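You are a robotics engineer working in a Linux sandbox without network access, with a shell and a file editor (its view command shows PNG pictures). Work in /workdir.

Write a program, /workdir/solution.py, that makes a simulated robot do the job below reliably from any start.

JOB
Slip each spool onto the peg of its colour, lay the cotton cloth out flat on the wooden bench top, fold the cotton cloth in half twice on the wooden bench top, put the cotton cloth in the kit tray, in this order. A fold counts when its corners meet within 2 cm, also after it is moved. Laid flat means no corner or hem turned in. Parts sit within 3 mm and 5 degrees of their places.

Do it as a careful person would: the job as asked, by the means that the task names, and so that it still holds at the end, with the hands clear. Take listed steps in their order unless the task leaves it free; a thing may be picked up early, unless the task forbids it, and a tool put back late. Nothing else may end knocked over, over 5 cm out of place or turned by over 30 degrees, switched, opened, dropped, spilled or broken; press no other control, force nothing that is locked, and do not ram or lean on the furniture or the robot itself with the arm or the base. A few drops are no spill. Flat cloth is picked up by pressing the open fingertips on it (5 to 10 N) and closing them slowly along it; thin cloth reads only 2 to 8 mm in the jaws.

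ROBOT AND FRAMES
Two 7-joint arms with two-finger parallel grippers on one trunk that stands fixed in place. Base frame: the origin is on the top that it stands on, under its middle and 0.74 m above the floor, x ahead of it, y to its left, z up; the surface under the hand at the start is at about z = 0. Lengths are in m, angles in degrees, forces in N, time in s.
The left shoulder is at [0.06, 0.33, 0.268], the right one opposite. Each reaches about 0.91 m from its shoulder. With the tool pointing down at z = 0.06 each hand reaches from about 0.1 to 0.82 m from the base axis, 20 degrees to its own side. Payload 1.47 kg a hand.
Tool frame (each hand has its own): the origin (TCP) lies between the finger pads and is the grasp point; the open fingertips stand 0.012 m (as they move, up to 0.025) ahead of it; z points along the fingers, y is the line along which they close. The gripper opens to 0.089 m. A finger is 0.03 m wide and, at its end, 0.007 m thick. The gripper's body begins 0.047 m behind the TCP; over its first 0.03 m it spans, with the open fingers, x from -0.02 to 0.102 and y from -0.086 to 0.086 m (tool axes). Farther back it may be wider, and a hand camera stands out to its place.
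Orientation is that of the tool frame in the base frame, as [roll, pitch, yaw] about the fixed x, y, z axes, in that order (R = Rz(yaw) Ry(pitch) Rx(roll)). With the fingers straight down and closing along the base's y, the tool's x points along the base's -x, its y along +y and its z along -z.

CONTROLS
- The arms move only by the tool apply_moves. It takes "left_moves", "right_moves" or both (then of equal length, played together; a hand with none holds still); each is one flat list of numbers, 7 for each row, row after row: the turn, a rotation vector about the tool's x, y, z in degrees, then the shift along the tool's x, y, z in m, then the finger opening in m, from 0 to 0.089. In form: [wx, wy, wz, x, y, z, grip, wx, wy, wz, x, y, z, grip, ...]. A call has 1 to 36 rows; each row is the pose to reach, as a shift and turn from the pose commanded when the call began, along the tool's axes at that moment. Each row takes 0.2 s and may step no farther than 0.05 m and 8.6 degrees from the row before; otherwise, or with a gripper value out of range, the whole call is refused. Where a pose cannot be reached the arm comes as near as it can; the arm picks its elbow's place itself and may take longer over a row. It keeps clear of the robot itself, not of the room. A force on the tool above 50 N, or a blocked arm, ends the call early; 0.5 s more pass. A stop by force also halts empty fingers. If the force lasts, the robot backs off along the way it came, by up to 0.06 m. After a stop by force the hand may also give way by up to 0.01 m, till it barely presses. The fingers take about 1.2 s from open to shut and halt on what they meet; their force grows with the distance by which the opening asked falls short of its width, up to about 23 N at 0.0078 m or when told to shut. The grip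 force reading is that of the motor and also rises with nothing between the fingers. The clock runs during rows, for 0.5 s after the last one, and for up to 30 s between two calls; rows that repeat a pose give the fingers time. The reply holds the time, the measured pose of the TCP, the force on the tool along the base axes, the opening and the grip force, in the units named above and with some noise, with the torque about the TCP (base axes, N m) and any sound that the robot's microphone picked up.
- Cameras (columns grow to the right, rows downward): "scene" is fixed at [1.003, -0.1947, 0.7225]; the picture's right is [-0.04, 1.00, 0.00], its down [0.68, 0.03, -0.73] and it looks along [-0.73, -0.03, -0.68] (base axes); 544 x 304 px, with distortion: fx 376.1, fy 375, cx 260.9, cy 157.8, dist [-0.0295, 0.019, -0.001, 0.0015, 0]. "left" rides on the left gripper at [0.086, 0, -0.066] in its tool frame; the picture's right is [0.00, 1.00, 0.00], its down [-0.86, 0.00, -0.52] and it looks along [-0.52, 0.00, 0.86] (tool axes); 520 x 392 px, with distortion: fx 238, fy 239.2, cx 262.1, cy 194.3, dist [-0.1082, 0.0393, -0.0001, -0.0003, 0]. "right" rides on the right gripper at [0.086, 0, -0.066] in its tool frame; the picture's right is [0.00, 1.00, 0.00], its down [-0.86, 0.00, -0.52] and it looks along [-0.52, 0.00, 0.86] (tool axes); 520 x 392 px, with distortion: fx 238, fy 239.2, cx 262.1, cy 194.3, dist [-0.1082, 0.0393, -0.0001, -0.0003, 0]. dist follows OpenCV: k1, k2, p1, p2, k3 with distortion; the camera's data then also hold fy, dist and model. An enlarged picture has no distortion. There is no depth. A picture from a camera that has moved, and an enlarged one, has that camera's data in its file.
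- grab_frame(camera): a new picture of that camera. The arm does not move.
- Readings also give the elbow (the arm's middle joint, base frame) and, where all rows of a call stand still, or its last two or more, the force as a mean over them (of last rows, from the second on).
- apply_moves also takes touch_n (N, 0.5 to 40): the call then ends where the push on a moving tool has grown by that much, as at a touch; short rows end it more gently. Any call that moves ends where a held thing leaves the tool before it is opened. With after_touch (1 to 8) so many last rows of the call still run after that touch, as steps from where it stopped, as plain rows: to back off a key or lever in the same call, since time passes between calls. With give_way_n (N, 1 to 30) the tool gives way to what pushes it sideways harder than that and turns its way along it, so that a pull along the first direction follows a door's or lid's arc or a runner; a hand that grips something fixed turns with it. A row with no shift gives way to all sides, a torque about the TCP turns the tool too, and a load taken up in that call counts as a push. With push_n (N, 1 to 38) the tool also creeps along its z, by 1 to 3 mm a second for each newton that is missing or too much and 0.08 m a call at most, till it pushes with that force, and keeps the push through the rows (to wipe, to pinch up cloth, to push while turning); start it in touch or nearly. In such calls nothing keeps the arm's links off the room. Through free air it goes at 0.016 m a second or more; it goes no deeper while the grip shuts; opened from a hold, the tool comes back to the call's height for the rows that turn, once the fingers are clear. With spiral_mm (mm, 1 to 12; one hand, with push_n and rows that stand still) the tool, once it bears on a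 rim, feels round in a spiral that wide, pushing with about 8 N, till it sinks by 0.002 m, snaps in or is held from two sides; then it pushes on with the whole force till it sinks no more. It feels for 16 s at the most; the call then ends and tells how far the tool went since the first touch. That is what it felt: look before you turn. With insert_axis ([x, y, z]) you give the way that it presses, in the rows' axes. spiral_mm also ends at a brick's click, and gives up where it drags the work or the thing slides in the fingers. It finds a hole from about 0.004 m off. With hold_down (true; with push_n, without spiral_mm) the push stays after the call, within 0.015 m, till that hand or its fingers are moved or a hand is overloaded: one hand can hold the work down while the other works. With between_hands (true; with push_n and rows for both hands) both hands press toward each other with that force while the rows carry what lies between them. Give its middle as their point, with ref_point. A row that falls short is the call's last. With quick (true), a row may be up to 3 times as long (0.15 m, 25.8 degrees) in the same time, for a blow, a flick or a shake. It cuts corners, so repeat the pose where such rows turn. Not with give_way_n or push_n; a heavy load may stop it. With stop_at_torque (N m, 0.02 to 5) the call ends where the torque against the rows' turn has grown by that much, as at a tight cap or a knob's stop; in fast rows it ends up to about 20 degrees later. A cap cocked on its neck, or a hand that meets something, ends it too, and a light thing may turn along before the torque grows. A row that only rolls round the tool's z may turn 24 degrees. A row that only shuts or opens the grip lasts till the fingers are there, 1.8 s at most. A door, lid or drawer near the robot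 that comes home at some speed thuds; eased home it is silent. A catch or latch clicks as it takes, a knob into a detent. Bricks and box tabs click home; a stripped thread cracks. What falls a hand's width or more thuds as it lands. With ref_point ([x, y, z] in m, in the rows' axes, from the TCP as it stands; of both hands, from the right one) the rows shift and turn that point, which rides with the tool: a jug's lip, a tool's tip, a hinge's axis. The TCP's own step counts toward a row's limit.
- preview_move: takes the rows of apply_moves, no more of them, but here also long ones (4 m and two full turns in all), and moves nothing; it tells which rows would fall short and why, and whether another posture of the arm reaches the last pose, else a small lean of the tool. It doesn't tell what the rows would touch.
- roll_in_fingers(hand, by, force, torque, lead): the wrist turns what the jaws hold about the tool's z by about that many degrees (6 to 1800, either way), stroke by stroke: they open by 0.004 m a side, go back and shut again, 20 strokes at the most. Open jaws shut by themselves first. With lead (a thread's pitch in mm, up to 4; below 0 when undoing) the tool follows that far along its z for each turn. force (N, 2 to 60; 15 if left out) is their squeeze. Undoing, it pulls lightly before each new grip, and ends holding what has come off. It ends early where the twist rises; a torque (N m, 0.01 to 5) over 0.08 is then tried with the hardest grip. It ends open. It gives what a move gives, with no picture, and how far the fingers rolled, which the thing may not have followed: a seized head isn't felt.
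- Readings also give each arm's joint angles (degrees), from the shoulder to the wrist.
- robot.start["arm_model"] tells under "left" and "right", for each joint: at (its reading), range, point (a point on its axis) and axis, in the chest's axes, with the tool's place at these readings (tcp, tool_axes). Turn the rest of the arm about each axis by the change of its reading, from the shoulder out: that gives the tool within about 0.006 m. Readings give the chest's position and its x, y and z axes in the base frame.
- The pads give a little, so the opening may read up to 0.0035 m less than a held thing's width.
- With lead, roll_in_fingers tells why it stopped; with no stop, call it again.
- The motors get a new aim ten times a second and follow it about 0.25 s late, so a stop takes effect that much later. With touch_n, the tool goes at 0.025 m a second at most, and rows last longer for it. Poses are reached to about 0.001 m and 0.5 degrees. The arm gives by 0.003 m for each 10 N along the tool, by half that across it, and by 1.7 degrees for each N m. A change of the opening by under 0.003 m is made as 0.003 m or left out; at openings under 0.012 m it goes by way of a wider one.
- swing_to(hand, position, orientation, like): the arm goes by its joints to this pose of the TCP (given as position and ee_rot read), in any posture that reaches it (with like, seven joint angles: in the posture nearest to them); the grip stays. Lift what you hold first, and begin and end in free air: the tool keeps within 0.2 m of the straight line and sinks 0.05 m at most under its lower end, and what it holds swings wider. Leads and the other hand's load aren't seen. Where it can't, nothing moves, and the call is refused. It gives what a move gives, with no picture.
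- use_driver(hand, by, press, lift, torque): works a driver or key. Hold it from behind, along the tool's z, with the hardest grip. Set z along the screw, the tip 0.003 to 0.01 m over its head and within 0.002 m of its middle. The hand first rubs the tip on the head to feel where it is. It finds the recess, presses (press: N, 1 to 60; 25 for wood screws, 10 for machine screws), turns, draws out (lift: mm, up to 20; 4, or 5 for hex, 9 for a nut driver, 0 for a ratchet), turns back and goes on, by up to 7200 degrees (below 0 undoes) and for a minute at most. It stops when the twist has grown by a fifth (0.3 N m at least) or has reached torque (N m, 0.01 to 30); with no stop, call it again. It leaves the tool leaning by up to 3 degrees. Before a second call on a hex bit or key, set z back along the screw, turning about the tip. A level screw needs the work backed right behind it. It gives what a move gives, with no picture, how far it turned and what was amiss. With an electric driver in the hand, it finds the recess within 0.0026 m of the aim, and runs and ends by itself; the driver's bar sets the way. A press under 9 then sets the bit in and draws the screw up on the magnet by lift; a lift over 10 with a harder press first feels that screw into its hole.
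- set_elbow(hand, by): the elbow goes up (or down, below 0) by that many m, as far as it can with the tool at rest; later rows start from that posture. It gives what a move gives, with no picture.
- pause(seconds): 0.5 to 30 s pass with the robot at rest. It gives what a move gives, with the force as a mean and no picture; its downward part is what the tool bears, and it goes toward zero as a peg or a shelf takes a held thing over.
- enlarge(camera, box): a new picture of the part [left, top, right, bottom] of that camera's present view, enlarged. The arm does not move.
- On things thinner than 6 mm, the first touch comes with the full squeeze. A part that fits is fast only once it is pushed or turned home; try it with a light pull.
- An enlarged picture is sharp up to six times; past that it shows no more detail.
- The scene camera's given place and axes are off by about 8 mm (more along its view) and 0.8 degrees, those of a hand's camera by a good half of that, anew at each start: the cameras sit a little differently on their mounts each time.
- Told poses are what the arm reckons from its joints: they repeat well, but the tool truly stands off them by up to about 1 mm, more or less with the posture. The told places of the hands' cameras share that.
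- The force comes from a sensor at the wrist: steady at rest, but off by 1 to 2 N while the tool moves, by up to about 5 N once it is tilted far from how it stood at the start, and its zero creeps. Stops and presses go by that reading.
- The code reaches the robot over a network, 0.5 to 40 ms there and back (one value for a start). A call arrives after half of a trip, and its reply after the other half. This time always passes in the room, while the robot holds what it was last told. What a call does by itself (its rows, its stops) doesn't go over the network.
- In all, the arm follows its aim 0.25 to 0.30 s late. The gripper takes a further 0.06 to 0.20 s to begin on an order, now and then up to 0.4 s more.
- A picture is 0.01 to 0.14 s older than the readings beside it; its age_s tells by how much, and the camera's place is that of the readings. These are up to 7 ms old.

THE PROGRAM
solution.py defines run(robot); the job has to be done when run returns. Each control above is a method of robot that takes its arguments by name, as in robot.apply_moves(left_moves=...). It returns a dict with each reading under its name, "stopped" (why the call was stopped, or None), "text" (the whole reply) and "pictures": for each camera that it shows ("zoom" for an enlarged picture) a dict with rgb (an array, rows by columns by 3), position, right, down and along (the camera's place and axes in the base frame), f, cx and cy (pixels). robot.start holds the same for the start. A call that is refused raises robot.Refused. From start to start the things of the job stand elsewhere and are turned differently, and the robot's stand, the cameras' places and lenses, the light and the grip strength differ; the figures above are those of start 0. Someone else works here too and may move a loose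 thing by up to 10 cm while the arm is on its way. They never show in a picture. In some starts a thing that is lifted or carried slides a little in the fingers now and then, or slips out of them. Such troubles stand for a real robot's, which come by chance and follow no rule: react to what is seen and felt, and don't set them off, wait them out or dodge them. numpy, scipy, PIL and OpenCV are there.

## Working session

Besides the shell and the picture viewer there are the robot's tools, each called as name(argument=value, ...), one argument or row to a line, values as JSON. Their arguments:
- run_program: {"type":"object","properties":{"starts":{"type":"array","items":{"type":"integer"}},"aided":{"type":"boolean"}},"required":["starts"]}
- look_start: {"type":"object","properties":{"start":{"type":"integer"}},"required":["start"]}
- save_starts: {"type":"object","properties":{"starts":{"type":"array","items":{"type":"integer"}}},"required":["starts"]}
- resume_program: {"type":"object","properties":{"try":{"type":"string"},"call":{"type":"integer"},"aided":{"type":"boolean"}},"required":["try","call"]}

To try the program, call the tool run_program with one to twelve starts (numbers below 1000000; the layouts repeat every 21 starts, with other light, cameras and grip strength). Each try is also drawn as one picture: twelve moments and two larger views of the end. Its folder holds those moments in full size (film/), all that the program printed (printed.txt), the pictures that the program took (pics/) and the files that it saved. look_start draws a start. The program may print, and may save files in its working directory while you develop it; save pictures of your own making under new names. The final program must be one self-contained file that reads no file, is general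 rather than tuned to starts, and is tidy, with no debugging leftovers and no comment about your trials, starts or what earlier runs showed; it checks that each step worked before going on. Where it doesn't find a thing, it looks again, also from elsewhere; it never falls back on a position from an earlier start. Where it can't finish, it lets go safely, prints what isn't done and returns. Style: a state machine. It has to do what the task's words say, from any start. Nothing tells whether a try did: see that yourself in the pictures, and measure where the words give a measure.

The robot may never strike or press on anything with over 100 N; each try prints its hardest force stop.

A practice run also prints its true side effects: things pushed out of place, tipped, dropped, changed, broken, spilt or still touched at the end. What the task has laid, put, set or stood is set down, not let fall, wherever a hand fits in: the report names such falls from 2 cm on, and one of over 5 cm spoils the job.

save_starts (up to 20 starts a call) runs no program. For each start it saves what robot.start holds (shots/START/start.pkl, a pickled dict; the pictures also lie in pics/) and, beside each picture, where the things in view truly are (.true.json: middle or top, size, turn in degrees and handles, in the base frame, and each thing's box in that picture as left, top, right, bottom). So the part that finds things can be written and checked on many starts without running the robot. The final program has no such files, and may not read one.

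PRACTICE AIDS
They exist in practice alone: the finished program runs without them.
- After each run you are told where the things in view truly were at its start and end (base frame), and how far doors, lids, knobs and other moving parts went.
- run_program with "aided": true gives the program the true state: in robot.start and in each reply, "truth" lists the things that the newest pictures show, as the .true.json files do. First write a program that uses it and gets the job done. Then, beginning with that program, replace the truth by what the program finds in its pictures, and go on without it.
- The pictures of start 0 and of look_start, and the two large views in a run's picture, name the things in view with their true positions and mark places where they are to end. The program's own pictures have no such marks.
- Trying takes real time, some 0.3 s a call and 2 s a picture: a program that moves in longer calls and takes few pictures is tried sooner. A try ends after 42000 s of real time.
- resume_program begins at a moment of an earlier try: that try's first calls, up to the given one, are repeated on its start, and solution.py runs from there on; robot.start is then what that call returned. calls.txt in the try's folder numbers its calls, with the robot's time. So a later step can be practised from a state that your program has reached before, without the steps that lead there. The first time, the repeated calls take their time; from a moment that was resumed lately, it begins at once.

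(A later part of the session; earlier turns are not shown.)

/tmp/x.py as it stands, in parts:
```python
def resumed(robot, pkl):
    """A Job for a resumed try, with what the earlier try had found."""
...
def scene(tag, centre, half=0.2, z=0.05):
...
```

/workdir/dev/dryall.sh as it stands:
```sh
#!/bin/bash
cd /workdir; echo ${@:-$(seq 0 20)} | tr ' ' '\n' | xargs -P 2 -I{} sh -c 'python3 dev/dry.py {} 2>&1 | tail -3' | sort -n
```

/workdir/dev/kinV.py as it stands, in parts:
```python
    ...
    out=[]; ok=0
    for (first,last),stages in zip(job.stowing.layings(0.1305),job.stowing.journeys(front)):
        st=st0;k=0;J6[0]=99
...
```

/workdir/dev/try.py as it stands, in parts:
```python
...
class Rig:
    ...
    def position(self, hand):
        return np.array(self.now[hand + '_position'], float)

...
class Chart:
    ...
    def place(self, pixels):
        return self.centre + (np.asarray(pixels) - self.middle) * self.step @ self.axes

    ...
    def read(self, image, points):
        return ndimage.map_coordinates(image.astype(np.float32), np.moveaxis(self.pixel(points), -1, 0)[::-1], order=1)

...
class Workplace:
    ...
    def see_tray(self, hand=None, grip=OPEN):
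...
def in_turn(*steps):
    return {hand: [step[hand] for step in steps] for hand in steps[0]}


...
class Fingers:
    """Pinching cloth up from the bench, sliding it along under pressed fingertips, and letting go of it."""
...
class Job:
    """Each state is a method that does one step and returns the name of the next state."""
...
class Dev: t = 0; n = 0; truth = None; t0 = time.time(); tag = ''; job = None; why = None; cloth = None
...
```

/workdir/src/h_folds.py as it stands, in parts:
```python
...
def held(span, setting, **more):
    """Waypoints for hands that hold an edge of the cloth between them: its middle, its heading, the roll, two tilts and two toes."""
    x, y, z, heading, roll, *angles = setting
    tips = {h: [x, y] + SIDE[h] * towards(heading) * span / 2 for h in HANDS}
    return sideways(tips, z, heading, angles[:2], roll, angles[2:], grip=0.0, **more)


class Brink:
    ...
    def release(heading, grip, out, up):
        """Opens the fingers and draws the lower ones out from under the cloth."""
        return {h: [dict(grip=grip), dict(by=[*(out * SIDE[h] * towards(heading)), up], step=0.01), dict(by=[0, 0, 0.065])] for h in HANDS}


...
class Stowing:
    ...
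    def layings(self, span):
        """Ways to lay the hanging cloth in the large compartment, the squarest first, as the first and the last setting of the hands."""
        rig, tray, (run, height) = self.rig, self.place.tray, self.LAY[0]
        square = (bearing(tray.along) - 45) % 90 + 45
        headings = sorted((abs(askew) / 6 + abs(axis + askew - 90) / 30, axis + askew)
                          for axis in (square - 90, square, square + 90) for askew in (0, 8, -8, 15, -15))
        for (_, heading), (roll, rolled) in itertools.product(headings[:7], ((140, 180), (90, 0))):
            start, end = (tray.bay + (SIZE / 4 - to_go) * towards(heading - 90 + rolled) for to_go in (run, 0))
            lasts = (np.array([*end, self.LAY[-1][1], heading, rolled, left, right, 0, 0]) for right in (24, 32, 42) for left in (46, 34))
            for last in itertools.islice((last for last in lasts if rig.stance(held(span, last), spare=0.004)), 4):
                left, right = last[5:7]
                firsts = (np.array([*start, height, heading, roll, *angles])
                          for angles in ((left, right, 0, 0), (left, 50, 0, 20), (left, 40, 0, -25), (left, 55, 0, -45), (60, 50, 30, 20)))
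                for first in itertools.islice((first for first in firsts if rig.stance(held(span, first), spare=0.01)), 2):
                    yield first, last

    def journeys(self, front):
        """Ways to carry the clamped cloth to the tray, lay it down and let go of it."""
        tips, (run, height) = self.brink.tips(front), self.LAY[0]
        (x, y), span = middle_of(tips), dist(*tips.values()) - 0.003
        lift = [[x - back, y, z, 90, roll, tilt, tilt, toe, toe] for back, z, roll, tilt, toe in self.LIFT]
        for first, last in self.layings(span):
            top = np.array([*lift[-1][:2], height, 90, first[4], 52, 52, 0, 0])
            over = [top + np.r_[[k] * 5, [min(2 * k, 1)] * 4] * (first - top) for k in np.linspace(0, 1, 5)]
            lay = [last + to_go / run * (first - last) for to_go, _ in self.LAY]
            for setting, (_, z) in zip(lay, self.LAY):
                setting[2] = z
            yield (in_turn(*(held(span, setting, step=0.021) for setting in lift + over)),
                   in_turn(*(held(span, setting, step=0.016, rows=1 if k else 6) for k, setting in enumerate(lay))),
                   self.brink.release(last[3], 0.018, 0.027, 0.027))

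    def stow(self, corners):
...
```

```bash
cd /workdir; python3 - <<'E'
s=open('src/h_folds.py').read()
s=s.replace('''            for out in (0.027, 0.02):
                yield (in_turn(*(held(span, setting, step=0.021) for setting in lift + over)),
                       in_turn(*(held(span, setting, step=0.016, rows=1 if k else 6) for k, setting in enumerate(lay))),
                       self.brink.release(last[3], 0.018, out, 0.027))
''','''            yield (in_turn(*(held(span, setting, step=0.021) for setting in lift + over)),
                   in_turn(*(held(span, setting, step=0.016, rows=1 if k else 6) for k, setting in enumerate(lay))),
                   self.brink.release(last[3], 0.018, 0.027, 0.027))
''')
s=s.replace("heading, rolled, *tilts, 0, 0]) for tilts in itertools.product((46, 34), (24, 32, 42)))","heading, rolled, left, right, 0, 0]) for right in (24, 32, 42) for left in (46, 34))")
s=s.replace("spare=0.004)), 3):","spare=0.004)), 4):")
open('src/h_folds.py','w').write(s)
s=open('dev/kinV.py').read()
s=s.replace("zip((x for x in job.stowing.layings(0.1305) for _ in range(2)),","zip(job.stowing.layings(0.1305),")
open('dev/kinV.py','w').write(s)
E
cat > dev/e26.py <<'E'


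_carry = Fingers.carry
def _carry2(self, ways):
    try: _carry(self, ways)
    finally:
        if Dev.tag.startswith('stow'):
            p = (self.rig.position('left') + self.rig.position('right')) / 2
            scene('stow', p[:2], 0.25, max(p[2] - 0.08, 0))
Fingers.carry = _carry2
_run = run
def run(robot):
    global STOP_AT
    if robot.start['time_s'] < 1:
        def no_spools(self):
            self.place.see_tray(); self.done['spools on their pegs'] = True; return 'feel_edge'
        Job.mount_spools = no_spools; STOP_AT = ('stow',)
        return _run(robot)
    job = resumed(robot, '/workdir/runs/027_start29/k136_inspect0_right.pkl')
    job.place.cloth_at = np.array([0.37, -0.06]); job.spreading.laid = True
    Job.survey = lambda self: 'feel_edge'
    job.run()
MAX_REAL = 3600
E
cat dev/resume.py dev/e26.py > /tmp/x.py; dev/build.sh dev /tmp/x.py; (python3 dev/kinV.py 9 15 7 | grep -E "OK|^[0-9]") & dev/dryall.sh 1 9; wait
```

```text
9 -0.06 [0.39 0.37] 31 
    hd113 roll180 [34, 40, 0, -25] [34, 24] OK J6 29 t=3
    hd113 roll180 [34, 40, 0, -25] [34, 32] OK J6 23 t=4
15 -0.06 [0.34 0.26] 22 
    hd104 roll0 [60, 50, 30, 20] [34, 42] OK J6 28 t=1
7 -0.15 [0.38 0.2 ] 48 
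    hd56 roll180 [46, 24, 0, 0] [46, 24] OK J6 18 t=2
    hd56 roll180 [34, 24, 0, 0] [34, 24] OK J6 18 t=2
1 VE.S.h.1.b.2.r.T sim 180.0 cpu 27 Not done: cloth in the tray
9 VE.Sd.S.h.1.b.2.r.T sim 200.9 cpu 28 Not done: cloth in the tray
```

resume_program(
  try="027_start29",
  call=136,
  aided=true,
)

```text
start 29: the program ran to its end; ended at 408 s after 83 calls; force stops 0; side effects: none; picture: runs/033_start29/film.png
truly, at the start (base frame, m): twine spool middle [0.391, 0.236, 0.027], turned 159.0 degrees; twine spool middle [0.418, 0.333, 0.027], turned 159.0 degrees; twine spool middle [0.274, 0.293, 0.027], turned 159.0 degrees; twine spool middle [0.333, 0.377, 0.027], turned 159.0 degrees; cotton cloth middle [0.264, -0.358, 0.026], its own corners [[0.221, -0.457, 0.001], [0.3, -0.385, 0.001], [0.396, -0.385, 0.001], [0.187, -0.276, 0.001]], 27% lying open; wooden bench top top [0.217, 0.18, 0.0], turned 90.0 degrees; kit tray top [0.356, 0.313, 0.006], turned -22.0 degrees; kit tray middle [0.368, 0.342, 0.025], turned -22.0 degrees
truly, at the end (base frame, m): twine spool middle [0.332, 0.493, 0.027], turned -155.0 degrees; twine spool middle [0.387, 0.47, 0.027], turned -179.0 degrees; twine spool middle [0.443, 0.448, 0.027], turned -176.0 degrees; twine spool middle [0.499, 0.425, 0.027], turned 162.0 degrees; cotton cloth middle [0.345, 0.328, 0.009], its own corners [[0.296, 0.43, 0.01], [0.299, 0.431, 0.008], [0.291, 0.435, 0.007], [0.295, 0.436, 0.007]], 26% lying open; wooden bench top top [0.217, 0.18, 0.0], turned 90.0 degrees; kit tray top [0.356, 0.312, 0.006], turned -22.0 degrees; kit tray middle [0.368, 0.341, 0.025], turned -22.0 degrees
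```

run_program(
  starts=[22,23,24,25,26,27,28,30,31,33,36,38],
  aided=true,
)

```text
start 22: the program ran to its end; ended at 669 s after 367 calls; force stops 0; side effects: none; picture: runs/034_start22/film.png
truly, at the start (base frame, m): twine spool middle [0.298, 0.312, 0.027], turned 87.0 degrees; twine spool middle [0.398, 0.315, 0.027], turned 87.0 degrees; twine spool middle [0.315, 0.441, 0.027], turned 87.0 degrees; twine spool middle [0.414, 0.41, 0.027], turned 87.0 degrees; cotton cloth middle [0.325, -0.259, 0.025], its own corners [[0.236, -0.337, 0.003], [0.325, -0.317, 0.025], [0.4, -0.356, 0.001], [0.31, -0.148, 0.001]], 26% lying open; wooden bench top top [0.217, 0.23, 0.0], turned 90.0 degrees; kit tray top [0.36, 0.368, 0.006], turned -94.0 degrees; kit tray middle [0.391, 0.366, 0.025], turned -94.0 degrees
truly, at the end (base frame, m): twine spool middle [0.298, 0.312, 0.027], turned 87.0 degrees; twine spool middle [0.398, 0.315, 0.027], turned 87.0 degrees; twine spool middle [0.315, 0.441, 0.027], turned 87.0 degrees; twine spool middle [0.414, 0.41, 0.027], turned 87.0 degrees; cotton cloth middle [0.386, -0.069, 0.007], its own corners [[0.615, -0.089, 0.001], [0.452, -0.06, 0.015], [0.148, -0.09, 0.02], [0.428, 0.116, 0.002]], 58% lying open; wooden bench top top [0.217, 0.23, 0.0], turned 90.0 degrees; kit tray top [0.36, 0.368, 0.006], turned -94.0 degrees

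start 23: the program ran to its end; ended at 583 s after 304 calls; force stops 0; side effects: none; picture: runs/034_start23/film.png
truly, at the start (base frame, m): twine spool middle [0.406, 0.414, 0.027], turned -5.0 degrees; twine spool middle [0.407, 0.313, 0.027], turned -5.0 degrees; twine spool middle [0.535, 0.392, 0.027], turned -5.0 degrees; twine spool middle [0.501, 0.295, 0.027], turned -5.0 degrees; cotton cloth middle [0.31, -0.317, 0.024], its own corners [[0.234, -0.409, 0.004], [0.303, -0.358, 0.022], [0.433, -0.393, 0.01], [0.286, -0.225, 0.001]], 25% lying open; wooden bench top top [0.218, 0.18, 0.0], turned 90.0 degrees; kit tray top [0.461, 0.35, 0.006], turned 175.0 degrees; kit tray middle [0.458, 0.319, 0.025], turned 175.0 degrees
truly, at the end (base frame, m): twine spool middle [0.406, 0.414, 0.027], turned -5.0 degrees; twine spool middle [0.407, 0.313, 0.027], turned -5.0 degrees; twine spool middle [0.535, 0.392, 0.027], turned -5.0 degrees; twine spool middle [0.501, 0.295, 0.027], turned -5.0 degrees; cotton cloth middle [0.555, -0.068, 0.002], its own corners [[0.643, 0.01, -0.008], [0.647, 0.01, 0.001], [0.638, 0.013, 0.002], [0.634, 0.012, 0.003]], 26% lying open; wooden bench top top [0.218, 0.18, 0.0], turned 90.0 degrees; kit tray top [0.461, 0.35, 0.006], turned 175.0 degrees; kit tray middle [0.458, 0.319, 0.025], turned 175.0 degrees

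start 24: the program ran to its end; ended at 561 s after 305 calls; force stops 0; side effects: none; picture: runs/034_start24/film.png
truly, at the start (base frame, m): twine spool middle [0.243, 0.301, 0.027], turned 67.0 degrees; twine spool middle [0.339, 0.271, 0.027], turned 67.0 degrees; twine spool middle [0.303, 0.417, 0.027], turned 67.0 degrees; twine spool middle [0.385, 0.355, 0.027], turned 67.0 degrees; cotton cloth middle [0.315, -0.363, 0.024], its own corners [[0.258, -0.474, 0.001], [0.327, -0.406, 0.024], [0.368, -0.386, 0.001], [0.221, -0.314, 0.001]], 21% lying open; wooden bench top top [0.218, 0.18, 0.0], turned 90.0 degrees; kit tray top [0.32, 0.333, 0.006], turned -113.0 degrees; kit tray middle [0.349, 0.321, 0.025], turned -113.0 degrees
truly, at the end (base frame, m): twine spool middle [0.243, 0.301, 0.027], turned 67.0 degrees; twine spool middle [0.339, 0.271, 0.027], turned 67.0 degrees; twine spool middle [0.303, 0.417, 0.027], turned 67.0 degrees; twine spool middle [0.385, 0.355, 0.027], turned 67.0 degrees; cotton cloth middle [0.473, -0.021, 0.005], its own corners [[0.57, -0.186, 0.001], [0.556, 0.043, 0.041], [0.381, 0.107, 0.001], [0.326, -0.175, 0.015]], 64% lying open; wooden bench top top [0.218, 0.18, 0.0], turned 90.0 degrees; kit tray top [0.32, 0.333, 0.006], turned -113.0 degrees; kit tray middle [0.349, 0.321, 0.025], turned -113.0 degrees

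start 25: the program ran to its end; ended at 591 s after 297 calls; force stops 0; side effects: none; picture: runs/034_start25/film.png
truly, at the start (base frame, m): twine spool middle [0.316, 0.304, 0.027], turned 78.0 degrees; twine spool middle [0.416, 0.292, 0.027], turned 78.0 degrees; twine spool middle [0.354, 0.428, 0.027], turned 78.0 degrees; twine spool middle [0.446, 0.383, 0.027], turned 78.0 degrees; cotton cloth middle [0.267, -0.302, 0.022], its own corners [[0.166, -0.359, 0.002], [0.271, -0.348, 0.001], [0.346, -0.41, 0.001], [0.275, -0.192, 0.001]], 29% lying open; wooden bench top top [0.217, 0.18, 0.0], turned 90.0 degrees; kit tray top [0.386, 0.35, 0.006], turned -102.0 degrees; kit tray middle [0.417, 0.343, 0.025], turned -102.0 degrees
truly, at the end (base frame, m): twine spool middle [0.316, 0.304, 0.027], turned 78.0 degrees; twine spool middle [0.416, 0.292, 0.027], turned 78.0 degrees; twine spool middle [0.354, 0.428, 0.027], turned 78.0 degrees; twine spool middle [0.446, 0.383, 0.027], turned 78.0 degrees; cotton cloth middle [0.478, -0.057, 0.002], its own corners [[0.569, 0.116, 0.002], [0.58, -0.237, 0.001], [0.304, -0.23, 0.005], [0.322, 0.12, 0.011]], 86% lying open; wooden bench top top [0.217, 0.18, 0.0], turned 90.0 degrees; kit tray top [0.386, 0.35, 0.006], turned -102.0 degrees; kit tray middle [0.417, 0.343, 0.025], turned -102.0 degrees

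start 26: the program ran to its end; ended at 549 s after 279 calls; force stops 0; side effects: none; picture: runs/034_start26/film.png
truly, at the start (base frame, m): twine spool middle [0.446, 0.281, 0.027], turned -173.0 degrees; twine spool middle [0.423, 0.378, 0.027], turned -173.0 degrees; twine spool middle [0.316, 0.273, 0.027], turned -173.0 degrees; twine spool middle [0.328, 0.376, 0.027], turned -173.0 degrees; cotton cloth middle [0.253, -0.3, 0.022], its own corners [[0.219, -0.426, 0.018], [0.294, -0.336, 0.008], [0.326, -0.326, 0.008], [0.195, -0.239, 0.001]], 23% lying open; wooden bench top top [0.218, 0.23, 0.0], turned 90.0 degrees; kit tray top [0.379, 0.331, 0.006], turned 7.0 degrees; kit tray middle [0.375, 0.362, 0.025], turned 7.0 degrees
truly, at the end (base frame, m): twine spool middle [0.446, 0.281, 0.027], turned -173.0 degrees; twine spool middle [0.423, 0.378, 0.027], turned -173.0 degrees; twine spool middle [0.316, 0.273, 0.027], turned -173.0 degrees; twine spool middle [0.328, 0.376, 0.027], turned -173.0 degrees; cotton cloth middle [0.417, -0.06, 0.012], its own corners [[0.468, 0.075, 0.001], [0.409, -0.226, 0.001], [0.439, -0.227, 0.001], [0.455, 0.082, 0.001]], 26% lying open; wooden bench top top [0.218, 0.23, 0.0], turned 90.0 degrees; kit tray top [0.379, 0.331, 0.006], turned 7.0 degrees; kit tray middle [0.375, 0.362, 0.025], turned 7.0 degrees

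start 27: the program ran to its end; ended at 676 s after 401 calls; force stops 0; side effects: kit cloth on the floor; picture: runs/034_start27/film.png
truly, at the start (base frame, m): twine spool middle [0.376, 0.237, 0.027], turned 150.0 degrees; twine spool middle [0.416, 0.329, 0.027], turned 150.0 degrees; twine spool middle [0.268, 0.31, 0.027], turned 150.0 degrees; twine spool middle [0.339, 0.385, 0.027], turned 150.0 degrees; cotton cloth middle [0.23, -0.342, 0.025], its own corners [[0.204, -0.465, 0.001], [0.276, -0.387, 0.001], [0.287, -0.361, 0.003], [0.178, -0.259, 0.001]], 24% lying open; wooden bench top top [0.167, 0.18, 0.0], turned 90.0 degrees; kit tray top [0.352, 0.318, 0.006], turned -30.0 degrees; kit tray middle [0.368, 0.345, 0.025], turned -30.0 degrees
truly, at the end (base frame, m): twine spool middle [0.376, 0.237, 0.027], turned 150.0 degrees; twine spool middle [0.416, 0.329, 0.027], turned 150.0 degrees; twine spool middle [0.268, 0.31, 0.027], turned 150.0 degrees; twine spool middle [0.339, 0.385, 0.027], turned 150.0 degrees; cotton cloth middle [0.571, -0.086, -0.73], its own corners [[0.595, -0.304, -0.739], [0.587, 0.02, -0.72], [0.505, 0.129, -0.739], [0.632, -0.157, -0.732]], 27% lying open; wooden bench top top [0.167, 0.18, 0.0], turned 90.0 degrees; kit tray top [0.352, 0.318, 0.006], turned -30.0 degrees; type leaflet middle [-0.107, -0.785, 0.523], turned 90.0 degrees; kit tray middle [0.368, 0.345, 0.025], turned -30.0 degrees; shadow box leaflet middle [-0.107, -0.785, 0.213], turned 90.0 degrees

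start 28: the program ran to its end; ended at 643 s after 360 calls; force stops 0; side effects: none; picture: runs/034_start28/film.png
truly, at the start (base frame, m): twine spool middle [0.463, 0.205, 0.027], turned -132.0 degrees; twine spool middle [0.382, 0.264, 0.027], turned -132.0 degrees; twine spool middle [0.369, 0.114, 0.027], turned -132.0 degrees; twine spool middle [0.311, 0.2, 0.027], turned -132.0 degrees; cotton cloth middle [0.285, -0.361, 0.022], its own corners [[0.199, -0.453, 0.001], [0.303, -0.394, 0.001], [0.412, -0.392, 0.008], [0.206, -0.273, 0.001]], 29% lying open; wooden bench top top [0.218, 0.13, 0.0], turned 90.0 degrees; kit tray top [0.38, 0.199, 0.006], turned 48.0 degrees; kit tray middle [0.356, 0.22, 0.025], turned 48.0 degrees
truly, at the end (base frame, m): twine spool middle [0.463, 0.205, 0.027], turned -132.0 degrees; twine spool middle [0.382, 0.264, 0.027], turned -132.0 degrees; twine spool middle [0.369, 0.114, 0.027], turned -132.0 degrees; twine spool middle [0.311, 0.2, 0.027], turned -132.0 degrees; cotton cloth middle [0.437, 0.413, 0.009], its own corners [[0.301, 0.482, 0.009], [0.515, 0.347, 0.003], [0.649, 0.375, -0.002], [0.45, 0.411, 0.001]], 37% lying open; wooden bench top top [0.218, 0.13, 0.0], turned 90.0 degrees; kit tray top [0.379, 0.199, 0.006], turned 48.0 degrees

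start 30: the program ran to its end; ended at 397 s after 212 calls; force stops 0; side effects: none; picture: runs/034_start30/film.png
truly, at the start (base frame, m): twine spool middle [0.312, 0.392, 0.027], turned 31.0 degrees; twine spool middle [0.373, 0.311, 0.027], turned 31.0 degrees; twine spool middle [0.428, 0.451, 0.027], turned 31.0 degrees; twine spool middle [0.459, 0.352, 0.027], turned 31.0 degrees; cotton cloth middle [0.263, -0.359, 0.02], its own corners [[0.218, -0.48, 0.011], [0.309, -0.404, 0.001], [0.345, -0.399, 0.018], [0.201, -0.288, 0.001]], 28% lying open; kit tray top [0.394, 0.373, 0.006], turned -149.0 degrees; kit tray middle [0.41, 0.346, 0.025], turned -149.0 degrees
truly, at the end (base frame, m): twine spool middle [0.312, 0.392, 0.027], turned 31.0 degrees; twine spool middle [0.373, 0.311, 0.027], turned 31.0 degrees; twine spool middle [0.428, 0.451, 0.027], turned 31.0 degrees; twine spool middle [0.459, 0.352, 0.027], turned 31.0 degrees; cotton cloth middle [0.561, -0.068, 0.002], its own corners [[0.643, 0.01, -0.018], [0.647, 0.009, -0.002], [0.649, 0.008, -0.002], [0.641, 0.011, 0.002]], 25% lying open; wooden bench top top [0.218, 0.18, 0.0], turned 90.0 degrees; kit tray top [0.394, 0.373, 0.006], turned -149.0 degrees; kit tray middle [0.41, 0.346, 0.025], turned -149.0 degrees

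start 31: the program ran to its end; ended at 164 s after 137 calls; force stops 0; side effects: none; picture: runs/034_start31/film.png
truly, at the start (base frame, m): twine spool middle [0.357, 0.366, 0.027], turned -21.0 degrees; twine spool middle [0.331, 0.269, 0.027], turned -21.0 degrees; twine spool middle [0.475, 0.311, 0.027], turned -21.0 degrees; twine spool middle [0.416, 0.226, 0.027], turned -21.0 degrees; cotton cloth middle [0.227, -0.374, 0.025], its own corners [[0.157, -0.471, 0.001], [0.247, -0.443, 0.018], [0.344, -0.434, 0.002], [0.171, -0.297, 0.001]], 24% lying open; wooden bench top top [0.217, 0.13, 0.0], turned 90.0 degrees; kit tray top [0.392, 0.29, 0.006], turned 159.0 degrees; kit tray middle [0.381, 0.261, 0.025], turned 159.0 degrees
truly, at the end (base frame, m): twine spool middle [0.357, 0.366, 0.027], turned -21.0 degrees; twine spool middle [0.331, 0.269, 0.027], turned -21.0 degrees; twine spool middle [0.475, 0.311, 0.027], turned -21.0 degrees; twine spool middle [0.416, 0.226, 0.027], turned -21.0 degrees; cotton cloth middle [0.227, -0.374, 0.025], its own corners [[0.157, -0.471, 0.001], [0.247, -0.443, 0.018], [0.344, -0.434, 0.002], [0.171, -0.297, 0.001]], 24% lying open; wooden bench top top [0.217, 0.13, 0.0], turned 90.0 degrees; kit tray top [0.392, 0.29, 0.006], turned 159.0 degrees; kit tray middle [0.381, 0.261, 0.025], turned 159.0 degrees

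start 33: the program ran to its end; ended at 322 s after 168 calls; force stops 0; side effects: none; picture: runs/034_start33/film.png
truly, at the start (base frame, m): twine spool middle [0.453, 0.334, 0.027], turned -102.0 degrees; twine spool middle [0.353, 0.344, 0.027], turned -102.0 degrees; twine spool middle [0.417, 0.208, 0.027], turned -102.0 degrees; twine spool middle [0.324, 0.253, 0.027], turned -102.0 degrees; cotton cloth middle [0.312, -0.343, 0.026], its own corners [[0.224, -0.427, 0.013], [0.313, -0.405, 0.001], [0.407, -0.431, 0.004], [0.303, -0.241, 0.001]], 24% lying open; kit tray top [0.384, 0.287, 0.006], turned 78.0 degrees; kit tray middle [0.353, 0.293, 0.025], turned 78.0 degrees
truly, at the end (base frame, m): twine spool middle [0.453, 0.334, 0.027], turned -102.0 degrees; twine spool middle [0.353, 0.344, 0.027], turned -102.0 degrees; twine spool middle [0.417, 0.208, 0.027], turned -102.0 degrees; twine spool middle [0.324, 0.253, 0.027], turned -102.0 degrees; cotton cloth middle [0.56, -0.057, 0.002], its own corners [[0.642, 0.024, 0.004], [0.646, 0.017, 0.003], [0.645, 0.024, -0.012], [0.609, -0.011, 0.001]], 25% lying open; wooden bench top top [0.218, 0.18, 0.0], turned 90.0 degrees; kit tray top [0.384, 0.287, 0.006], turned 78.0 degrees; kit tray middle [0.353, 0.293, 0.025], turned 78.0 degrees

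start 36: the program ran to its end; ended at 552 s after 312 calls; force stops 0; side effects: none; picture: runs/034_start36/film.png
truly, at the start (base frame, m): twine spool middle [0.415, 0.229, 0.027], turned -158.0 degrees; twine spool middle [0.369, 0.318, 0.027], turned -158.0 degrees; twine spool middle [0.291, 0.19, 0.027], turned -158.0 degrees; twine spool middle [0.277, 0.292, 0.027], turned -158.0 degrees; cotton cloth middle [0.278, -0.383, 0.021], its own corners [[0.177, -0.444, 0.001], [0.288, -0.44, 0.003], [0.342, -0.483, 0.012], [0.278, -0.264, 0.001]], 23% lying open; wooden bench top top [0.168, 0.13, 0.0], turned 90.0 degrees; kit tray top [0.338, 0.261, 0.006], turned 22.0 degrees; kit tray middle [0.326, 0.29, 0.025], turned 22.0 degrees
truly, at the end (base frame, m): twine spool middle [0.415, 0.23, 0.027], turned -158.0 degrees; twine spool middle [0.369, 0.319, 0.027], turned -158.0 degrees; twine spool middle [0.291, 0.191, 0.027], turned -158.0 degrees; twine spool middle [0.277, 0.293, 0.027], turned -158.0 degrees; cotton cloth middle [0.382, -0.129, 0.011], its own corners [[0.363, 0.019, 0.002], [0.409, -0.307, 0.001], [0.382, -0.266, 0.001], [0.355, 0.05, 0.005]], 29% lying open; wooden bench top top [0.168, 0.13, 0.0], turned 90.0 degrees; kit tray top [0.338, 0.262, 0.006], turned 22.0 degrees; kit tray middle [0.327, 0.291, 0.025], turned 22.0 degrees

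start 38: the program ran to its end; ended at 652 s after 352 calls; force stops 0; side effects: none; picture: runs/034_start38/film.png
truly, at the start (base frame, m): twine spool middle [0.265, 0.216, 0.027], turned 92.0 degrees; twine spool middle [0.364, 0.23, 0.027], turned 92.0 degrees; twine spool middle [0.269, 0.346, 0.027], turned 92.0 degrees; twine spool middle [0.37, 0.326, 0.027], turned 92.0 degrees; cotton cloth middle [0.297, -0.401, 0.023], its own corners [[0.195, -0.486, 0.018], [0.284, -0.458, 0.036], [0.349, -0.481, 0.003], [0.255, -0.304, 0.001]], 23% lying open; wooden bench top top [0.218, 0.13, 0.0], turned 90.0 degrees; kit tray top [0.321, 0.279, 0.006], turned -88.0 degrees; kit tray middle [0.352, 0.28, 0.025], turned -88.0 degrees
truly, at the end (base frame, m): twine spool middle [0.265, 0.216, 0.027], turned 92.0 degrees; twine spool middle [0.364, 0.23, 0.027], turned 92.0 degrees; twine spool middle [0.269, 0.346, 0.027], turned 92.0 degrees; twine spool middle [0.37, 0.326, 0.027], turned 92.0 degrees; cotton cloth middle [0.404, -0.005, 0.007], its own corners [[0.578, -0.038, 0.001], [0.576, -0.038, 0.002], [0.236, -0.061, 0.001], [0.24, -0.06, 0.001]], 38% lying open; wooden bench top top [0.218, 0.13, 0.0], turned 90.0 degrees; kit tray top [0.321, 0.279, 0.006], turned -88.0 degrees; kit tray middle [0.352, 0.28, 0.025], turned -88.0 degrees
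```

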